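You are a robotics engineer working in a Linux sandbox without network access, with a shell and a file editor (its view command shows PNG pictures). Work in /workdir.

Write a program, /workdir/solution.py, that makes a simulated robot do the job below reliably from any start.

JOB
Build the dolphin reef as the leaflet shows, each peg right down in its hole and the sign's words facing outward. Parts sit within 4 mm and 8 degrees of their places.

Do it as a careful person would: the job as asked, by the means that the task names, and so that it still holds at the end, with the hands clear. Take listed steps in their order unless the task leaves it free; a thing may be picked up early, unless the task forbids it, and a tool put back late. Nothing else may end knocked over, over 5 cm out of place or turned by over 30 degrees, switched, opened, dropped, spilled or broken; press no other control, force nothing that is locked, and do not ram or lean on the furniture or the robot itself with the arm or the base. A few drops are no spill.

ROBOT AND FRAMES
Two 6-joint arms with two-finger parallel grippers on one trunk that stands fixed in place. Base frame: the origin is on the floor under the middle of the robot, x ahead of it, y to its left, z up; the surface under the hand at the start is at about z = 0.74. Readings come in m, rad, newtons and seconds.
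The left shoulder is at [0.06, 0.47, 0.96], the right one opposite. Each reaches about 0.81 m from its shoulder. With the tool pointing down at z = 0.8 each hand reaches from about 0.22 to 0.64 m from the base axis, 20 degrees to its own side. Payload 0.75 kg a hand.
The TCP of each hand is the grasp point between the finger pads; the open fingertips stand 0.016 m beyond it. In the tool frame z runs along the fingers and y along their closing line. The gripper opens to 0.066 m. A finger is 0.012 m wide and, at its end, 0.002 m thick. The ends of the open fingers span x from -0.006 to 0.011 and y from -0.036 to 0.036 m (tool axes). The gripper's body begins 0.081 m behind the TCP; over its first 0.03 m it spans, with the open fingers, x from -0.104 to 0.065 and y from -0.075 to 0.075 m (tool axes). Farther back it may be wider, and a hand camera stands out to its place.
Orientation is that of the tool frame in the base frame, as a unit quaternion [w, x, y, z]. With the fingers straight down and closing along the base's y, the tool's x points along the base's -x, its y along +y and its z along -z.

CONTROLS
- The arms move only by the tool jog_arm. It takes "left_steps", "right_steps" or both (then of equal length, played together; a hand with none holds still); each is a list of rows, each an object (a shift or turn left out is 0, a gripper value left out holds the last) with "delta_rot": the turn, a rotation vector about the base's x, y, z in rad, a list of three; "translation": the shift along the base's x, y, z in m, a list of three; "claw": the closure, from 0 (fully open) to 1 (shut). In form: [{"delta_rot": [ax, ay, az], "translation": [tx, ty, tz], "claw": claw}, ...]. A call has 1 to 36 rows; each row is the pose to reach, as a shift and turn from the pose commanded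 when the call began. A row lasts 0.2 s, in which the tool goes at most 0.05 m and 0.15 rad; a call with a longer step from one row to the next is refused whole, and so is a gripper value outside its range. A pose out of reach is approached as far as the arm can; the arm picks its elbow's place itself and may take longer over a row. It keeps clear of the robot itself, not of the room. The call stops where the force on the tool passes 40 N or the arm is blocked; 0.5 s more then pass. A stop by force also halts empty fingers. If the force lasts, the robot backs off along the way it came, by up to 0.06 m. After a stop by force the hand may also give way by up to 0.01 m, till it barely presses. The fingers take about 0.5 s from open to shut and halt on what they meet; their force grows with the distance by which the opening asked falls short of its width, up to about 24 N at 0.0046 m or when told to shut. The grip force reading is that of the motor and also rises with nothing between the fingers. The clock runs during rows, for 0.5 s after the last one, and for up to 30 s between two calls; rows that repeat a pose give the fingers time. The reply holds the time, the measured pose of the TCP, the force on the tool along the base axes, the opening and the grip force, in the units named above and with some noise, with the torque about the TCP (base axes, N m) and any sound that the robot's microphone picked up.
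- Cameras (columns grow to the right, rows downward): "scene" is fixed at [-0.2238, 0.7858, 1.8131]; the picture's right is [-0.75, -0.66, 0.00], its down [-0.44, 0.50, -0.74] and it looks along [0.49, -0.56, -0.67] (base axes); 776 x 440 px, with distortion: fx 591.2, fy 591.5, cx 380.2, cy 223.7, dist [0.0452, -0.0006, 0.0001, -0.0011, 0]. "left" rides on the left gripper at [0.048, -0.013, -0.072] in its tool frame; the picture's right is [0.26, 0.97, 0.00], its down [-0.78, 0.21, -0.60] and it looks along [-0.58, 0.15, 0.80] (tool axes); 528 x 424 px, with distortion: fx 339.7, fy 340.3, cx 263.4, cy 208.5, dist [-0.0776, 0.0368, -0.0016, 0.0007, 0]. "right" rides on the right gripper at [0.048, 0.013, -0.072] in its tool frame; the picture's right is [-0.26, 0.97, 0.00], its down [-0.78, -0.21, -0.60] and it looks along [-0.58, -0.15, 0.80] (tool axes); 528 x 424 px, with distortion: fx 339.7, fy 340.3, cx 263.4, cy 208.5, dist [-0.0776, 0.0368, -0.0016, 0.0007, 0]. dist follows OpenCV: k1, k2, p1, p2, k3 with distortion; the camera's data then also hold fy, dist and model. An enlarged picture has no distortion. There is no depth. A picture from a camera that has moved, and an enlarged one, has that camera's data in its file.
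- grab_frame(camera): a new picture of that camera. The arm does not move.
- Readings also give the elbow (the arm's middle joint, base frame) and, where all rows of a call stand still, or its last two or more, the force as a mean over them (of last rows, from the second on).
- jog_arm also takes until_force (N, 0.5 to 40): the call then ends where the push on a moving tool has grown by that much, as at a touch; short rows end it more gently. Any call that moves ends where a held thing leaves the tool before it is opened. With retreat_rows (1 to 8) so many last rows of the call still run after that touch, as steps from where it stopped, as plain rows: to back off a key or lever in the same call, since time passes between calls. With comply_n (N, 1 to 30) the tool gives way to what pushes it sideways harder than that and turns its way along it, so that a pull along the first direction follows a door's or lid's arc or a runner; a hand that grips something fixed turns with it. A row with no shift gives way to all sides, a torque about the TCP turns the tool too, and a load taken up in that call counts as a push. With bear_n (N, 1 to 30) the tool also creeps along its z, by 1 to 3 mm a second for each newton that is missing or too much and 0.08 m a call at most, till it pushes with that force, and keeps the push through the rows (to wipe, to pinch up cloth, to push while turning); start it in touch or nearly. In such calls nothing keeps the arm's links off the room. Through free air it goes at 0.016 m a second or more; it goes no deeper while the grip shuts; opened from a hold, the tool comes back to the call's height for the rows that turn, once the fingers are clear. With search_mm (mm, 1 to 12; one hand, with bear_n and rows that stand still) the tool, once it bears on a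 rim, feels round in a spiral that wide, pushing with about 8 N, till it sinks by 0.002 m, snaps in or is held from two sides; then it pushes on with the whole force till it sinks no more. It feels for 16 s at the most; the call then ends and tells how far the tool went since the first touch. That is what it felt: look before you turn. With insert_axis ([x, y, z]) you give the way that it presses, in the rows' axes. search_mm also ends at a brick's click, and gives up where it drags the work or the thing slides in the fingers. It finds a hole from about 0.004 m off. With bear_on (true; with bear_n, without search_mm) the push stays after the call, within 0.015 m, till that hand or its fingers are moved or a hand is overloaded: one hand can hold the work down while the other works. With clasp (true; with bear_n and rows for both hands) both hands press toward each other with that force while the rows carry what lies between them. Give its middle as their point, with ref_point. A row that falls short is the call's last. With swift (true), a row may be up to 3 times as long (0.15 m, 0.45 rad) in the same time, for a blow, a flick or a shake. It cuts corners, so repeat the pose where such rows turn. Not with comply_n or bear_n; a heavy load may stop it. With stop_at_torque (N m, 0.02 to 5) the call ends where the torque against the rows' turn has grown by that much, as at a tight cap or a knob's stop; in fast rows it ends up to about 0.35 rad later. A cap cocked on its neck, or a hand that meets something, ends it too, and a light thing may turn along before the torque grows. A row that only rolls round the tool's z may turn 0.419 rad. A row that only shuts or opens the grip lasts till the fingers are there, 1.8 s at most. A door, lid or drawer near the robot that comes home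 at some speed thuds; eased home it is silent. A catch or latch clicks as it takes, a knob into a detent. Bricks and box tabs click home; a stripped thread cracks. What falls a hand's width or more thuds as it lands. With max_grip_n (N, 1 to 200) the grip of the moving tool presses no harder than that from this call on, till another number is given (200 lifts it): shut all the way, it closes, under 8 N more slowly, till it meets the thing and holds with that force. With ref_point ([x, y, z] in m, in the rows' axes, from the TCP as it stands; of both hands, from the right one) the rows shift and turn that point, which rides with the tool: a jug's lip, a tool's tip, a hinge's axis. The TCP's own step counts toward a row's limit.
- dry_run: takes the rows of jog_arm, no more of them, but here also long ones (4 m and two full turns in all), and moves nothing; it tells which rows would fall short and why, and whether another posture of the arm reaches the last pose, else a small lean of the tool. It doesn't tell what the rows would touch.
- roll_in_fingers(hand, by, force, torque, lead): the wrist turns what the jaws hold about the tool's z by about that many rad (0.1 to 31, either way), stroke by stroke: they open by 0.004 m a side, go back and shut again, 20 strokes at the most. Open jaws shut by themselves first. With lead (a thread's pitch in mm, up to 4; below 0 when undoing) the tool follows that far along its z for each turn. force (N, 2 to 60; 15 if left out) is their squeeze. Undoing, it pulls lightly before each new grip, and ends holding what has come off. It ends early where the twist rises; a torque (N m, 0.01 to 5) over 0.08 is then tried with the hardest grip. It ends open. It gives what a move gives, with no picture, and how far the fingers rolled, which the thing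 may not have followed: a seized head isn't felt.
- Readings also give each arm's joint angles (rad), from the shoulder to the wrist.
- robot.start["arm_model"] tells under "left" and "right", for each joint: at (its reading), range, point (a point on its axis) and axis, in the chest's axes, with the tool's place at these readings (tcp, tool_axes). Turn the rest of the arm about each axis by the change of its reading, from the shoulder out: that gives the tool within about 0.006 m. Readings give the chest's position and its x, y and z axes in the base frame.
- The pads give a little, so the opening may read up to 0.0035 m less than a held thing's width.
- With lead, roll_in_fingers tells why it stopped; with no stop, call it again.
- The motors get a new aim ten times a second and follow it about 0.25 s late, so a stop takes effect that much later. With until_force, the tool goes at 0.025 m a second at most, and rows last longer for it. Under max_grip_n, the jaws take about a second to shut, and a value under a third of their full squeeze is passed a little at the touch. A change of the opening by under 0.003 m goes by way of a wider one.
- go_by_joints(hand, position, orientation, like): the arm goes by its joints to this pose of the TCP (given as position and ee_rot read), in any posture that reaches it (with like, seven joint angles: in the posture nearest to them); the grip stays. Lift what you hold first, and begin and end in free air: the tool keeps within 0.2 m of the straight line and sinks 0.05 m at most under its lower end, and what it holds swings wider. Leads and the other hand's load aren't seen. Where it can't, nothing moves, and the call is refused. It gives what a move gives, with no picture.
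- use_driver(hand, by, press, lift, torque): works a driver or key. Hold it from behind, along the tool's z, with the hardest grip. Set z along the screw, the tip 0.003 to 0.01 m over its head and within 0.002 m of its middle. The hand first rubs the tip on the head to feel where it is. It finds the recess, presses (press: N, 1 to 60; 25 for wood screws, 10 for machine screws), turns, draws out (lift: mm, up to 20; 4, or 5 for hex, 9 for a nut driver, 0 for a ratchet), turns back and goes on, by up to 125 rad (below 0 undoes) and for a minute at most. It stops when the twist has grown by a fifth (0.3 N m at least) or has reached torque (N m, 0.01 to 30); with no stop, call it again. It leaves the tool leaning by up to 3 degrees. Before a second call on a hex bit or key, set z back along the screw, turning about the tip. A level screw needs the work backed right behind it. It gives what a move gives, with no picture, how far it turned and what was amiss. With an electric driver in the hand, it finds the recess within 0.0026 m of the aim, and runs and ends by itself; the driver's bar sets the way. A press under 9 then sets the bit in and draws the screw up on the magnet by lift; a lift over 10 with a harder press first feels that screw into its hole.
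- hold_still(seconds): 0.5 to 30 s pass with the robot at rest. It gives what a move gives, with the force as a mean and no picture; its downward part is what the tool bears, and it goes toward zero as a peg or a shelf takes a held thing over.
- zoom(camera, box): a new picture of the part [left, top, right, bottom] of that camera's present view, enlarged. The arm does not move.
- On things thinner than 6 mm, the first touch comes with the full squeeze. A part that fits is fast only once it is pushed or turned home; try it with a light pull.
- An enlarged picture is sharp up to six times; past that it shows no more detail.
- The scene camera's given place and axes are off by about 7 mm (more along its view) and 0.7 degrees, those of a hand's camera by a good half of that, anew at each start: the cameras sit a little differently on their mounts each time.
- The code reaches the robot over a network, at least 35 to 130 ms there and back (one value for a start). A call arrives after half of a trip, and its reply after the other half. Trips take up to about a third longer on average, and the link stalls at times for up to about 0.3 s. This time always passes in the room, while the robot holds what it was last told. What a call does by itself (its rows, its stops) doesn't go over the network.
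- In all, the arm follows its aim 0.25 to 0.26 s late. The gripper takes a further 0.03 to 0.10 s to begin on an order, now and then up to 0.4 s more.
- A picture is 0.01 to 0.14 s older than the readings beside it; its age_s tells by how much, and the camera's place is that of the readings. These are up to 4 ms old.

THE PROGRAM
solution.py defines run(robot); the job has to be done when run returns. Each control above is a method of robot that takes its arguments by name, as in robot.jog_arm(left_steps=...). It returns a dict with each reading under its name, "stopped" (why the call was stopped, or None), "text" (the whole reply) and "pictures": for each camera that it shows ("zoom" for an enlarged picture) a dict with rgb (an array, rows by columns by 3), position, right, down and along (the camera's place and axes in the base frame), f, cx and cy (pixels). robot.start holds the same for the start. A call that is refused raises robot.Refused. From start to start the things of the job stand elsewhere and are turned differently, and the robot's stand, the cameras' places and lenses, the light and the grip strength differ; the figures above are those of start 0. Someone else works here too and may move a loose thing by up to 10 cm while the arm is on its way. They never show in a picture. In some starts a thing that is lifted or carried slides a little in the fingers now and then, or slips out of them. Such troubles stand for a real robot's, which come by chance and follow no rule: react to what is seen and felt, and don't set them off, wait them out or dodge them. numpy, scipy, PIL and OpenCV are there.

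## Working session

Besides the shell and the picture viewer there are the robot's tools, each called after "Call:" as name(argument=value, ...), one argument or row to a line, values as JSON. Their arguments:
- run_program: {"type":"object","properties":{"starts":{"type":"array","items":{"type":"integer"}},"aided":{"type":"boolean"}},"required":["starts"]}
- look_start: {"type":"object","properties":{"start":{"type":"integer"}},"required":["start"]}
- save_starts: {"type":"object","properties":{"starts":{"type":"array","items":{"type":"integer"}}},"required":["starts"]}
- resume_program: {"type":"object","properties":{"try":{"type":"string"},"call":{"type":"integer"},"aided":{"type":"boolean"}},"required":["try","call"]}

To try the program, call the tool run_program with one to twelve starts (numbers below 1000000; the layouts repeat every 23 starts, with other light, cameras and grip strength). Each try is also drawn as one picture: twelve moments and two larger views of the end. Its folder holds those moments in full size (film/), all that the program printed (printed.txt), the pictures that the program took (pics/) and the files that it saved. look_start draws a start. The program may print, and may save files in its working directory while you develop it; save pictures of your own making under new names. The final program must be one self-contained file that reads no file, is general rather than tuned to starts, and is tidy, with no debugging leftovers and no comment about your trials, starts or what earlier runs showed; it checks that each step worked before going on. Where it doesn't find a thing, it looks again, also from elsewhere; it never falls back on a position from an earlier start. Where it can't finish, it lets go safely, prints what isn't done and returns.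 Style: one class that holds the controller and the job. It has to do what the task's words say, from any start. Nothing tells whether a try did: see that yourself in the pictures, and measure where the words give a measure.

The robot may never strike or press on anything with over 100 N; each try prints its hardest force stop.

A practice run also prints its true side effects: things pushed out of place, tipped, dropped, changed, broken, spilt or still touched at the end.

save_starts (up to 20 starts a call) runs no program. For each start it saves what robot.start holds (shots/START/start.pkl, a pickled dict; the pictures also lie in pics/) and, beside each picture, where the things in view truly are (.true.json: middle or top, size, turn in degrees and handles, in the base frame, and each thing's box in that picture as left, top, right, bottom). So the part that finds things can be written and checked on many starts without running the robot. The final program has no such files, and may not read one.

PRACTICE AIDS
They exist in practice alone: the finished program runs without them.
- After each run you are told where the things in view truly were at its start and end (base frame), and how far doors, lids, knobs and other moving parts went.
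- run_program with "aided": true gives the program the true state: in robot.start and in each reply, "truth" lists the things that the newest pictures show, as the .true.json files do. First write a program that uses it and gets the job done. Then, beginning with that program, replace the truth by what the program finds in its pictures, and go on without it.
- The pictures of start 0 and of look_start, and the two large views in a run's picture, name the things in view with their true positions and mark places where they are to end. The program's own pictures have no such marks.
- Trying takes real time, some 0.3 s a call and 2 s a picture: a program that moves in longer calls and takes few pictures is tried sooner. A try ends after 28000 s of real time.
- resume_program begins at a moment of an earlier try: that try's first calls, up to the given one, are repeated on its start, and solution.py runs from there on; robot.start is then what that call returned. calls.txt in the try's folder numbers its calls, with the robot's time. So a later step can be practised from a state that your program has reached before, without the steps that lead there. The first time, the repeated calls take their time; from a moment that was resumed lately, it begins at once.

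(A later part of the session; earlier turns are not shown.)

```bash
cd /workdir && grep -v fit# runs/010_start10/dev.txt | cut -c1-130 | sed -n '8,18p;30,95p'; grep -v fit# runs/010_start10/dev.txt | grep -A1 'search [0-2]' | cut -c1-700; grep -v fit# runs/010_start9/dev.txt | cut -c1-130 | sed -n '40,68p'
```

```text
[35 76s] hover [ 1.8 -1.8 27.2 -0.7 -0.7 -0.1] in hand [ 0.7 -0.  -0.8 -0.   0.3 -0. ]
[38 78s] hover [ 1.7 -1.  13.9 -0.4 -0.4  0.2] in hand [ 0.7 -0.  -0.8 -0.   0.3 -0. ]
[40 80s] hold [ 1.3  0.3 16.9 -0.  -0.4 -0.4] [ 5.2 93.8 28.2 68.9 91.7 58.8]
[41 82s] hold [ 1.2  0.4 17.3 -0.  -0.2 -0.4] [ 4.5 92.4 30.5 72.3 89.9 56. ]
[42 83s] hold [ 1.2  0.5 17.8  0.  -0.3 -0.4] [ 5.1 92.  29.1 69.3 90.7 58.5]
[43 84s] hold [ 0.8  0.5 18.5  0.  -0.3 -0.4] [ 5.6 92.4 25.9 68.3 93.  60.6]
[44 85s] hold [ 0.5  0.7 19.   0.2 -0.1 -0.4] [ 5.5 89.2 31.7 71.  87.1 55.9]
[45 86s] hold [ 0.7  0.8 19.4  0.2 -0.1 -0.4] [ 5.1 88.3 31.9 70.9 87.8 55.8]
[46 87s] hold [ 0.6  0.8 19.8  0.2 -0.1 -0.4] [ 5.2 88.  30.9 70.5 89.  56.7]
[47 88s] hold [ 0.6  1.2 20.1  0.2 -0.2 -0.3] [ 5.  89.6 26.5 69.6 92.1 56.7]
[48 89s] hold [ 0.5  1.2 20.5  0.2 -0.2 -0.3] [ 5.2 89.5 25.5 69.2 93.1 57.5]
[59 98s] 1row [-0.1  1.3 23.2  0.4  0.  -0.3] [ 5.5 83.9 28.2 70.1 91.8 56.3]
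[59 98s] 1row [0.6 1.  6.7 0.4 0.4 0.3]
[60 99s] 5row [-0.3  1.3 24.   0.4  0.  -0.3] [ 5.8 83.6 26.2 69.3 93.8 57.9]
[61 101s] 5row [-0.3  1.4 24.4  0.4  0.  -0.3] [ 5.8 83.8 24.4 68.8 95.2 58.7]
[62 102s] 5row [-0.6  1.7 24.6  0.5  0.1 -0.3] [ 5.9 83.3 25.1 69.5 93.1 57.9]
[63 104s] 5row [-0.8  1.7 25.   0.6  0.2 -0.3] [ 6.  81.4 28.  70.3 90.3 56.9]
[64 105s] 5row [-0.6  1.7 25.4  0.6  0.2 -0.3] [ 5.7 80.2 29.  70.3 90.6 56.7]
[65 107s] 5row [-0.6  1.7 25.8  0.5  0.1 -0.2] [ 5.7 81.9 24.  69.4 95.6 57.5]
[66 108s] 5row [-0.7  1.8 26.2  0.5  0.1 -0.2] [ 5.7 82.1 22.1 68.9 97.  58.3]
[67 110s] 5row [-0.8  2.  26.5  0.7  0.1 -0.2] [ 6.3 80.3 24.7 67.3 93.7 58.7]
[68 112s] 5row [-0.8  2.  26.9  0.7  0.3 -0.2] [ 5.6 78.2 28.5 70.9 91.2 55.5]
[69 113s] 5row [-0.8  2.  27.3  0.7  0.3 -0.2] [ 5.6 77.7 28.2 70.6 92.  56. ]
[69 113s] 5row [ 2.   2.2 10.6  0.9  0.9  0.3]
[70 115s] steer 0 [-0.9  3.3 19.3  0.7  0.4 -0.1]
[71 117s]   touch [-1.5  3.8 12.1  1.   0.7 -0. ]
[72 118s]   steer [-0.9  2.8 12.1  0.6  0.5 -0. ] [-11.4, -10.9, 6.6]
[73 119s]   steer [-0.8  2.6 12.1  0.2  0.6 -0.6] [4.3, 2.2, 8.4]
[74 120s]   steer [-0.2  2.2 11.9  0.1  0.5 -0.4] [5.5, 0.5, 7.6]
[75 120s]   steer [ 0.7  2.2 11.8  0.2  0.  -0.5] [1.9, -0.9, 9.0]
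[76 122s]   steer [ 0.9  1.9 12.   0.2 -0.  -0.2] [6.5, 2.6, 9.1]
[77 122s]   steer [ 0.9  1.7 12.   0.2 -0.  -0.2] [7.8, 3.9, 9.1]
[78 123s]   steer [ 0.6  1.5 12.1  0.3  0.1  0.3] [17.6, 11.0, 8.8]
[79 124s]   steer [ 1.6  0.4 12.5  0.1 -0.2  0.3] [-3.9, -6.9, 7.5]
[80 125s]   steer [ 1.3  0.1 12.5  0.  -0.2 -0.2] [5.6, 0.3, 8.6]
[81 126s]   steer [ 1.3 -2.1 12.4 -0.4 -0.4  0.2] [-10.2, -12.7, 7.7]
[82 127s]   steer [-0.3 -2.4 12.2 -0.4 -0.   0.3] [3.8, -1.1, 9.2]
[83 128s]   steer [-1.6 -2.7 11.9 -0.4  0.2 -0.1] [5.5, 1.1, 10.8]
[84 129s]   steer [-1.9 -3.  11.9 -0.3  0.1  0.1] [-8.9, -9.9, 9.9]
[85 130s]   steer [-2.2 -2.  10.6  0.1  0.2  0. ] [7.0, 4.1, 9.3]
[86 132s]   out [ 1.8  2.4 29.1  0.3 -0.1 -0.2]
[87 134s] steer 1 [ 1.3 -1.6 11.9 -0.1 -0.2  0.2]
[88 136s]   touch [-2.4  2.  10.9  0.4  0.6 -0. ]
[89 136s]   steer [-2.4  2.2 10.9  0.4  0.6 -0. ] [-6.3, -4.1, 6.7]
[90 137s]   steer [-2.3  2.3 10.8  0.4  0.5 -0.3] [-3.1, -1.6, 5.7]
[91 138s]   steer [-0.8  1.  10.9  0.1  0.1  0.1] [-4.6, -3.6, 6.2]
[92 140s]   steer [ 0.4 -0.1 10.7 -0.3 -0.2 -0.1] [-11.8, -8.7, 5.1]
[93 140s]   steer [ 0.7 -0.3 10.7 -0.4 -0.3 -0. ] [-12.0, -10.2, 6.4]
[94 142s]   steer [ 0.9 -0.4 10.7 -0.4 -0.3 -0. ] [-10.3, -8.9, 5.7]
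[95 142s]   steer [ 0.5 -0.2 10.7 -0.2 -0.2  0.4] [7.6, 5.5, 8.3]
[96 143s]   steer [ 0.2 -0.  10.7 -0.1 -0.1  0.2] [-0.3, -2.1, 7.2]
[97 144s]   steer [ 0.2 -0.  10.7 -0.1 -0.1  0.2] [-0.5, -0.9, 7.2]
[98 145s]   steer [ 0.2 -0.  10.7 -0.1 -0.1  0.2] [-1.0, -1.9, 6.8]
[99 146s]   steer [-0.6  0.6 10.5 -0.1 -0.3 -0.3] [-17.1, -14.5, 6.2]
[100 148s]   out [ 2.2  2.2 29.   0.2 -0.4 -0.4]
[101 150s] steer 2 [ 2.6 -2.3 10.8 -0.6 -0.7  0.1]
[102 151s]   touch [-0.2 -0.4 10.6 -0.1  0.3  0. ]
[103 152s]   steer [-0.6  0.1 10.6  0.1  0.3  0.1] [-12.1, -11.1, 9.6]
[104 153s]   steer [-0.9  0.5 10.3  0.2  0.3 -0. ] [-3.9, -4.1, 10.5]
[105 155s]   out [ 0.9 -0.1 27.7 -0.1 -0.4  0.2]
[106 157s] steer 3 [ 0.7 -0.9 12.6 -0.2 -0.2  0.4]
[107 158s]   touch [-0.8  0.1 10.5  0.1  0.5  0.2]
[108 160s]   out [ 0.3  0.4 29.5  0.  -0.3  0.3]
[109 162s] steer 4 [ 0.9 -1.  13.9 -0.3 -0.3  0.4]
[110 163s]   touch [-1.5  0.9 10.4  0.2  0.5 -0. ]
[111 165s]   out [ 1.3 -0.4 27.1 -0.1 -0.2 -0. ]
[112 167s] steer 5 [ 3.6 -2.  10.7 -0.4 -0.6  0. ]
[113 168s]   touch [-1.3  3.7 10.4  1.   0.5 -0.2]
[114 170s]   out [ 1.3  0.1 27.7  0.1 -0.2 -0. ]
[115 172s] steer 6 [ 1.6 -0.9 13.5 -0.2 -0.3  0.1]
[116 173s]   touch [-0.5  0.5 10.3  0.2  0.3 -0.2]
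[117 175s]   out [ 1.8  0.1 27.4  0.1 -0.4 -0. ]
[118 176s] steer 7 [ 2.3 -1.6 10.8 -0.5 -0.7 -0. ]
[119 178s]   touch [ 0.6  0.  10.2 -0.3  0.2 -0.3]
[120 180s]   out [ 1.1  0.9 29.6  0.2 -0.3 -0.1]
[120 180s] steer 13/11(-2.2,-2.0) 11/10(-0.6,0.6) 2/10(-0.9,0.5) 0/10(-0.8,0.1) 0/10(-1.5,0.9) 0/10(-1.3,3.7) 0/10(-0.5,0.5) 0/10(
[122 180s] check [ 0.7  0.8 29.7  0.1 -0.5 -0.1] slip [-0. -0.  0. -0.  0. -0.]
[123 182s] search 0 [ 2.4  0.4 14.2 -0.2 -0.5 -0. ]
[124 192s]    [-9.5 -6.7  8.8  1.3  1.  -1.2] None time_s: 192.5 left_position: [0.4103, 0.0209, 0.8628] left_ee_rot: [0.405, 0.381, 0.812, 0.175] left_force: [-1.4, 0.0, 0.9] left_mean force: [-0.14, 0.35, 0.37] left_wrist_torque: [0.02, -0.02, -0.01 ...  -1.052] right_elbow: [0.2702, -0.283, 1.0791] right joints allow a turn about the tool's z of: [4.014, -1.92] the right tool went since the first touch: [-0.0091, 0.0091, -0.0015] chest position: [-0.0001, 0.0001, 0.9599] chest axes: [[1.0, 0.0, 0.0002], [0.0, 1.0, 0.0002], [-0.0002, -0.0002, 1.0]]
--
[127 197s] search 1 [ 3.5 -1.4 10.3 -0.2 -0.7  0.1]
[128 203s]    [ 5.  -1.9  3.6  0.6  1.   0.1] stopped in row 3 (right hand): it sank and bears again, or is held from two sides; the commanded pose is now the measured one time_s: 202.6 left_position: [0.4103, 0.021, 0.8627] left_ee_rot: [0.405, 0.381, 0.812, 0.175] left_force: [0.0, -1.2, 0.3] left_mean force: [-0.12, 0.36, 0.2] left_wrist_torque: [0.01, 0.02, 0.0] lef ... he right tool went since the first touch: [-0.0031, -0.0043, -0.0054] chest position: [0.0001, 0.0002, 0.9599] chest axes: [[1.0, 0.0, 0.0], [0.0, 1.0, 0.0], [0.0, 0.0, 1.0]] stopped in row 3 (right hand): it sank and bears again, or is held from two sides; the commanded pose is now the measured one
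--
[131 208s] search 2 [ 2.2 -0.9  9.3 -0.3 -0.3  0.2]
[132 226s]    [-1.   1.2  2.2  1.9  1.6  1.5] None time_s: 225.8 left_position: [0.4102, 0.021, 0.8625] left_ee_rot: [0.405, 0.381, 0.812, 0.176] left_force: [0.3, 1.2, 0.2] left_mean force: [-0.12, 0.17, 0.22] left_wrist_torque: [0.03, -0.01, -0.01]  ... 2, 0.908, -1.145] right_elbow: [0.2771, -0.2869, 1.0742] right joints allow a turn about the tool's z of: [4.189, -1.92] the right tool went since the first touch: [-0.0014, -0.0002, -0.0015] chest position: [0.0, 0.0002, 0.9599] chest axes: [[1.0, 0.0, 0.0001], [0.0, 1.0, 0.0], [-0.0001, 0.0, 1.0]]
--
[154 341s] search 10s,11r/9(-9.5,-6.7) 6s,7r/4(5.0,-1.9) 18s,29r/2(-1.0,1.2) 18s,27r/2(-0.9,0.9) 18s,29r/2(-0.4,1.7) 18s,30r/2(-3.2,3.8) 18s,28r/2(-0.2,2.0) 18s,28r/2(-4.3,5.7)
[156 341s] check [ 2.7 -1.4 22.4 -0.6 -1.1  0.4] slip [-0. -0.  0.  0.  0.  0.]
[68 114s] 5row [-3.1  3.9 33.   1.1  0.4  0.3] [72.6 55.5 32.9 66.5 17.4 81.6]
[68 114s] 5row [ 2.5  1.  11.4  0.7  0.7  0.3]
[69 116s] steer 0 [ 2.2 -1.3 13.3 -0.3 -0.1  0. ]
[70 118s]   touch [-0.5 -0.1  5.  -0.  -0.   0.2]
[71 120s]   out [ 0.   1.  29.4  0.1  0.   0.2]
[72 122s] steer 1 [ 0.9 -1.2 12.7 -0.5 -0.2  0.2]
[73 124s]   touch [ 0.8 -0.2  4.5 -0.2 -0.1  0.2]
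[74 126s]   out [ 0.9  0.2 28.7  0.  -0.2  0.2]
[75 128s] steer 2 [ 1.5 -1.3 13.5 -0.2 -0.2  0.3]
[76 129s]   touch [-3.2  0.5 11.8 -0.1  0.6  0.3]
[77 130s]   steer [-3.9  0.5  9.   0.1  0.3  0.1] [-5.2, -4.4, 2.5]
[78 132s]   out [ 2.1 -0.8 26.1 -0.1 -0.4 -0. ]
[79 134s] steer 3 [ 1.1  0.2 16.1 -0.1 -0.2  0. ]
[80 136s]   touch [ 0.6 -0.   5.1  0.1  0.1  0. ]
[81 138s]   out [ 0.8  0.6 29.3  0.1 -0.3  0.1]
[82 139s] steer 4 [ 1.6 -1.5 13.5 -0.1 -0.3  0.3]
[83 141s]   touch [ 0.   0.5  5.2 -0.   0.   0.4]
[84 143s]   out [ 2.3 -1.1 27.4 -0.4 -0.5 -0.2]
[85 144s] steer 5 [ 1.9 -2.1 13.2 -0.7 -0.4 -0. ]
[86 146s]   touch [-2.5  0.7  9.   0.3  0.3  0. ]
[87 148s]   out [ 0.8  1.  29.9  0.3  0.   0.1]
[88 150s] steer 6 [ 1.7 -2.  12.9 -0.7 -0.6  0.1]
[89 151s]   touch [ 1.6 -0.2  4.7 -0.3 -0.3  0.1]
[90 154s]   out [ 0.5  1.2 29.1  0.  -0.4  0.1]
[91 155s] steer 7 [ 2.1 -1.2 13.5 -0.2 -0.3  0.1]
[92 157s]   touch [-0.2  0.   5.6 -0.3 -0.1  0.1]
[93 159s]   out [ 1.2  0.3 29.6 -0.1 -0.3  0.1]
[93 159s] steer 0/5(-0.5,-0.1) 0/4(0.8,-0.2) 1/9(-3.9,0.5) 0/5(0.6,-0.0) 0/5(0.0,0.5) 0/9(-2.5,0.7) 0/5(1.6,-0.2) 0/6(-0.2,0.0)
[95 159s] check [-1.7  0.9 30.1  0.8  5.6  0.3] slip [-0.6 -0.2 -0.1  0.4 -5.8 -0.6]
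```

```bash
cd /workdir && ls && ls src dev && wc -l src/*.py && cat mk py && cat src/a_geom.py
```

```text
__pycache__
dev
mk
mont.py
pics
py
runs
shots
solution.py
src
start0
tmp
dev:
armerr.pkl
armerr.py
ba.pkl
ba.py
ba_init.py
ba_run.py
ba_show.py
col0.py
data.py
e1.py
e2.py
e3.py
e4.py
e5.py
e6.py
fake.py
fing.pkl
fing.py
fing2.py
gen_data.py
harness.py
kin.py
off.py
params.json
params0.py
pp.py
r2.py
rect.py
rig.py
s4.pkl
s4.py
s4b.py
s4c.py
s4d.py
s4e.py
s4f.py
sh.py
show3.py

src:
a_geom.py
b_kit.py
c_vision.py
d_arms.py
e_belief.py
f_motion.py
g_plan.py
  315 src/a_geom.py
   93 src/b_kit.py
  197 src/c_vision.py
  189 src/d_arms.py
  229 src/e_belief.py
  116 src/f_motion.py
   42 src/g_plan.py
 1181 total
#!/bin/bash
cd /workdir; if [ -z "$1" ]; then cat src/*.py > solution.py; else cat src/[a-y]*.py dev/harness.py $(for a in "$@"; do echo dev/$a.py; done) > solution.py; fi; python3 -m py_compile solution.py; wc -l solution.py
#!/bin/bash
cd /workdir; OMP_NUM_THREADS=1 PYTHONPATH=$PYTHONPATH:/workdir/dev python3 "$@"
import functools
import itertools
from types import SimpleNamespace

import cv2
import numpy as np
from scipy.linalg import block_diag
from scipy.ndimage import map_coordinates
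from scipy.sparse.csgraph import dijkstra
from scipy.spatial import ConvexHull
from scipy.spatial.transform import Rotation

MM, DEG = 0.001, np.pi / 180
UP = np.array([0.0, 0.0, 1.0])


# ---------------------------------------------------------------- poses

def turn(axis, angle):
    """Rotation matrices about the axis 0, 1 or 2; the angle may be an array."""
    i, j = (axis + 1) % 3, (axis + 2) % 3
    R = np.zeros(np.shape(angle) + (3, 3))
    R[..., axis, axis] = 1
    R[..., i, i] = R[..., j, j] = np.cos(angle)
    R[..., j, i], R[..., i, j] = np.sin(angle), -np.sin(angle)
    return R


rx, ry, rz = (functools.partial(turn, axis) for axis in range(3))


def rot(vector):
    return cv2.Rodrigues(np.array(vector, float))[0]


def rotvec(R):
    return Rotation.from_matrix(R).as_rotvec()


def norm(v):
    return np.sqrt(np.square(v).sum(-1))


def unit(v):
    v = np.asarray(v, float)
    return v / (norm(v)[..., None] + 1e-12)


def pose(R, p=(0, 0, 0)):
    T = np.zeros(np.broadcast_shapes(np.shape(R)[:-2], np.shape(p)[:-1]) + (4, 4))
    T[..., :3, :3], T[..., :3, 3], T[..., 3, 3] = R, p, 1
    return T


def shift(x, y, z):
    return pose(np.eye(3), np.stack(np.broadcast_arrays(x, y, z), -1))


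def inv(T):
    R = np.swapaxes(T[..., :3, :3], -1, -2)
    return pose(R, -(R @ T[..., :3, 3:])[..., 0])


def apply(T, points):
    """Points carried by a pose; a stack of poses gives a stack of point sets."""
    if T.ndim == 2:
        return np.asarray(points) @ T[:3, :3].T + T[:3, 3]
    return np.asarray(points) @ np.swapaxes(T[..., :3, :3], -1, -2) + T[..., None, :3, 3]


def from_twist(twist):
    """The pose of a twist (shift, rotation vector)."""
    return pose(rot(twist[3:]), twist[:3])


def to_twist(T):
    return np.concatenate([T[:3, 3], rotvec(T[:3, :3])])


def adjoint(T):
    """Carries a small twist from the frame T into T's parent frame."""
    (x, y, z), R = T[:3, 3], T[:3, :3]
    A = np.zeros((6, 6))
    A[:3, :3] = A[3:, 3:] = R
    A[:3, 3:] = np.array([[0, -z, y], [z, 0, -x], [-y, x, 0]]) @ R
    return A


def pose_steps(start, goal, stride, swing):
    """Evenly spaced poses after the start up to the goal, at most so far and so much turned apart."""
    way, spin = (goal - start)[:3, 3], rotvec(goal[:3, :3] @ start[:3, :3].T)
    count = int(max(norm(way) / stride, norm(spin) / swing)) + 1
    return [pose(rot(s * spin) @ start[:3, :3], start[:3, 3] + s * way) for s in np.arange(1, count + 1) / count]


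def ease(count):
    """Shares of a way for so many rows, with a soft start and end."""
    shares = np.arange(1, count + 1) / count
    return shares ** 2 * (3 - 2 * shares)


# ---------------------------------------------------------------- solids

def make_solid(pieces, marks=()):
    """A body of convex pieces (points in mm, paint) and surface marks (polygon, facing, paint)."""
    verts, planes, spans, edges = [], [], [], []
    for points, paint in pieces:
        points, first = np.asarray(points, float) * MM, len(verts)
        hull = ConvexHull(points)
        for a, (face, beside) in enumerate(zip(hull.simplices, hull.neighbors)):
            for k, b in enumerate(beside):
                na, nb = hull.equations[a, :3], hull.equations[b, :3]
                if a < b and na @ nb < 1 - 1e-9:
                    edges.append((first + face[k - 1], first + face[k - 2], na, nb, na + nb, paint, False))
        planes.append(np.unique(hull.equations.round(7), axis=0))
        spans.append(slice(first, first + len(points)))
        verts.extend(points)
    for polygon, facing, paint in marks:
        polygon, first = np.asarray(polygon, float) * MM, len(verts)
        for a in range(len(polygon)):
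            b = (a + 1) % len(polygon)
            out = np.cross(polygon[b] - polygon[a], facing)
            out *= np.sign(out @ (polygon[a] - polygon.mean(0)))
            if norm(out) > 3 * MM:
                edges.append((first + a, first + b, facing, facing, out, paint, True))
        verts.extend(polygon)
    verts = np.array(verts)
    centres = np.array([(verts[s].min(0) + verts[s].max(0)) / 2 for s in spans])
    centre = (verts.min(0) + verts.max(0)) / 2
    start, end, face_a, face_b, outward, paint, is_mark = map(np.array, zip(*edges))
    return SimpleNamespace(
        verts=verts, planes=planes, spans=spans, centres=centres, centre=centre,
        radii=np.array([norm(verts[s] - c).max() for s, c in zip(spans, centres)]),
        radius=norm(verts - centre).max(), start=start, end=end, face_a=face_a, face_b=face_b,
        outward=outward, paint=paint, is_mark=is_mark, piece_paints=[p for _, p in pieces])


def ray_depths(solid, eye, rays, grow=0.0):
    """How far each unit ray from the eye runs till it enters the solid (inf where it misses)."""
    depth = np.full(len(rays), np.inf)
    offsets = solid.centres - eye
    along = rays @ offsets.T
    reach = solid.radii + 2 * max(grow, 0)
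    near = (np.square(offsets).sum(1) - along ** 2 < reach ** 2) & (along > -reach)
    for k in np.flatnonzero(near.any(0)):
        rows, planes = np.flatnonzero(near[:, k]), solid.planes[k]
        slope = rays[rows] @ planes[:, :3].T + 1e-13
        t = (grow - planes[:, 3] - planes[:, :3] @ eye) / slope
        enter = np.where(slope < 0, t, 0).max(1)
        leave = np.where(slope > 0, t, np.inf).min(1)
        depth[rows] = np.minimum(depth[rows], np.where(enter < leave, enter, np.inf))
    return depth


def outline(solid, eye, spacing):
    """Points of the silhouette and the marks as seen from the eye: place, outward normal, edge."""
    a, b = solid.verts[solid.start], solid.verts[solid.end]
    sight = unit(eye - a)
    front_a, front_b = (solid.face_a * sight).sum(1), (solid.face_b * sight).sum(1)
    edges = np.flatnonzero(np.where(solid.is_mark, front_a > 0.2, front_a * front_b < 0))
    lengths = norm(np.cross(b[edges] - a[edges], sight[edges])) * np.where(solid.paint[edges] == "hole", 2.5, 1)
    ends = np.cumsum(lengths)
    stops = np.arange(spacing / 2, lengths.sum(), spacing)
    k = np.minimum(np.searchsorted(ends, stops), len(edges) - 1)
    edge, share = edges[k], 1 - (ends[k] - stops) / lengths[k]
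    points = a[edge] + share[:, None] * (b[edge] - a[edge])
    normals = unit(np.cross(b[edge] - a[edge], points - eye))
    normals *= np.sign((normals * solid.outward[edge]).sum(1))[:, None]
    depth = ray_depths(solid, eye, unit(points + 0.25 * MM * normals - eye))
    keep = depth - norm(points - eye) > np.where(solid.is_mark[edge], -2.5 * MM, 12 * MM)
    return points[keep], normals[keep], edge[keep]


def block(x, y, z, bevel=0.0):
    """Corner points of a box between the given limits, its edges bevelled."""
    limits = np.array([x, y, z], float)
    signs = np.array(list(itertools.product((-1, 1), repeat=3)))
    centre, half = limits.mean(1), np.ptp(limits, axis=1) / 2
    if not bevel:
        return centre + signs * half
    return np.vstack([centre + signs * (half - bevel * (1 - axis)) for axis in np.eye(3)])


def rectangle(x, y, z, length, width):
    return [(x + i * length / 2, y + j * width / 2, z) for i, j in ((-1, -1), (1, -1), (1, 1), (-1, 1))]


def slab(points, inward, half, bevel):
    """Points (x, z) of a plate's outline, drawn out to both of its bevelled faces."""
    rings = [(points, half - bevel), (points + bevel * inward, half)]
    return np.array([[(x, side * y, z) for x, z in ring] for ring, y in rings for side in (-1, 1)])


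def peg(length, width):
    return block((-length / 2, length / 2), (-width / 2, width / 2), (-13, 2), 0.8)


def loft(sections, chord, corners=14):
    """Pieces of a tapering body through sections (x, y, z, half chord, half thickness)."""
    sections = np.asarray(sections, float)
    angles = np.arange(corners) * 2 * np.pi / corners
    rings = []
    for (*centre, a, b), tangent in zip(sections, np.gradient(sections[:, :3], axis=0)):
        across = unit(np.cross(tangent, chord))
        rings.append(centre + a * np.outer(np.cos(angles), unit(chord)) + b * np.outer(np.sin(angles), across))
    return [np.vstack(pair) for pair in zip(rings, rings[1:])]


def both_sides(pieces):
    return pieces + [p * (1, -1, 1) for p in pieces]


def wave_shape(height, back, front, stripe, bevel, socket):
    """A wave between its back and front outlines, with two stripes and a socket on top."""
    sides = []
    for line, turn in ((np.array(back, float), 1), (np.array(front, float), -1)):
        tangent = unit(np.gradient(line, axis=0))
        inward = turn * np.column_stack([tangent[:, 1], -tangent[:, 0]])
        inward[0] = (turn * 0.3, 0)
        sides.append(slab(line, inward, 9, bevel))
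    rings = np.concatenate(sides).transpose(1, 0, 2)
    pieces = [(np.vstack(pair), "blue") for pair in zip(rings, rings[1:])] + [(peg(20, 10), "peg")]
    marks = [(rectangle(socket[0], 0, height, socket[1], socket[1]), UP, "hole")]
    line = np.array(stripe, float).reshape(2, -1, 2)
    for a, b in zip(line[:, :-1].reshape(-1, 2), line[:, 1:].reshape(-1, 2)):
        along = unit(b - a)
        wide, a, b = 0.6 * np.array([along[1], -along[0]]), a + 2 * along, b - 2 * along
        for side in (-1, 1):
            corners = [(x, side * 9.1, z) for x, z in (a - wide, a + wide, b + wide, b - wide)]
            marks.append((corners, np.array([0.0, side, 0.0]), "stripe"))
    return pieces, marks


def plant_shape(paint, foot, bevel, branches):
    """A flat plant: a foot and mirrored branches through points (x, z, radius)."""
    circle = np.array([(np.cos(a), np.sin(a)) for a in np.arange(12) * np.pi / 6])
    pieces = [block((-foot[0], foot[0]), (-6, 6), (0, foot[1]), bevel)]
    for branch in branches:
        discs = [slab((x, z) + r * circle, -circle, 6, bevel).reshape(-1, 3) for x, z, r in branch]
        limbs = [np.vstack(pair) for pair in zip(discs, discs[1:])]
        pieces += limbs + [p * (-1, 1, 1) for p in limbs if branch[-1][0] > 2]
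    return [(p, paint) for p in pieces] + [(peg(20, 10), "peg")], []


def dolphin_shape(scale, offset, collar, body, fin, flipper, fluke, chords):
    pieces = loft(body, (0, 1, 0), 20) + loft(fin, (1, 0, 0), 10)
    pieces += both_sides(loft(flipper, (1, *chords[0]), 10) + loft(fluke, (1, *chords[1]), 10))
    pieces = [scale * p + (offset[0], 0, offset[1]) for p in pieces]
    pieces.append(block((-collar[0], collar[0]), (-collar[1], collar[1]), (0, 12), 0.6))
    return [(p, "dolphin") for p in pieces] + [(peg(8, 8), "peg")], []


def turtle_shape(collar, shell, head, flipper, leg, chords):
    pieces = loft(shell, (0, 1, 0), 20) + loft(head, (0, 1, 0), 12)
    pieces += both_sides(loft(flipper, (1, *chords[0]), 10) + loft(leg, (1, *chords[1]), 10))
    pieces.append(block((-collar[0], collar[0]), (-collar[1], collar[1]), (0, 10), 0.6))
    return [(p, "turtle") for p in pieces] + [(peg(8, 8), "peg")], []


def sign_shape(bevel):
    return [(block((-38, 38), (-4, 4), (0, 26), bevel), "sign"), (peg(40, 6), "peg")], []


def base_shape(rim, bevel, play, holes):
    rim = np.array(rim, float)
    tangent = unit(np.roll(rim, -1, 0) - np.roll(rim, 1, 0))
    inner = rim + bevel * np.column_stack([-tangent[:, 1], tangent[:, 0]])
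    levels = ((inner, 0), (rim, -bevel), (rim, bevel - 42), (inner, -42))
    points = [(x, y, z) for ring, z in levels for x, y in ring]
    return [(points, "base")], [(rectangle(x, y, 0, a + play, b + play), UP, "hole") for x, y, a, b in holes]


def board_shape(holes, posts=()):
    pieces = [block((-100, 100), (-115, 115), (-20, 0), 0.5)]
    pieces += [block((x - 10, x + 10), (y - 9, y + 9), (-1, 28), 0.5) for x, y in posts]
    marks = [(rectangle(x, y, 0, a + 1, b + 1), UP, "hole") for x, y, a, b in holes]
    marks += [(rectangle(x, y, 28, 9, 9), UP, "hole") for x, y in posts]
    return [(p, "board") for p in pieces], marks


def finger_shape(side):
    """A finger in the tool's axes, with the inner face of its tip at y = 0."""
    def rings(*levels):
        return [(x, side * y, z) for z, xs, ys in levels for x in xs for y in ys]
    middle, root = (-28, (-16.4, 18.4), (4.4, 20.9)), (-44, (-22.3, 23), (6, 28))
    return [(rings((16, (-0.5, 9.45), (0, 1.7)), middle), "black"), (rings(middle, root), ""),
            (rings(root, (-47, (-24, 28), (6, 29)), (-58, (-28, 31), (7, 29)), (-81, (-22, 27), (7, 29))), "")], []


def distance_field(solid):
    """The distance to a solid on a grid around it."""
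    cell = max(2.5 * MM, solid.radius / 36)
    low, high = solid.verts.min(0) - 6 * cell, solid.verts.max(0) + 7 * cell
    grid = np.stack(np.meshgrid(*(np.arange(a, b, cell) for a, b in zip(low, high)), indexing="ij"))
    ways = unit([w for w in itertools.product(range(-2, 3), repeat=3) if 1 in np.abs(w)]).astype(np.float32)
    reach = ways @ grid.reshape(3, -1).astype(np.float32)
    depths = [(reach - np.float32(ways @ solid.verts[span].T).max(1)[:, None]).max(0) for span in solid.spans]
    return SimpleNamespace(low=low, cell=cell, values=np.min(depths, 0).reshape(grid.shape[1:]))


def distances(field, points):
    cells = (points.reshape(-1, 3) - field.low) / field.cell
    inside = np.clip(cells, 0, np.array(field.values.shape) - 1)
    near, beyond = map_coordinates(field.values, inside.T, order=1), norm(cells - inside) * field.cell
    far = np.sqrt(near ** 2 + beyond ** 2 + 12 * field.cell * beyond)
    return np.where(beyond > 0, far, near).reshape(points.shape[:-1])


def spread_points(points, count):
    """So many of the points, as far from each other as may be."""
    chosen, gaps = [], norm(points - points.mean(0))
    for _ in range(count):
        chosen.append(points[gaps.argmax()])
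        gaps = np.minimum(gaps, norm(points - chosen[-1]))
    return np.array(chosen)
```

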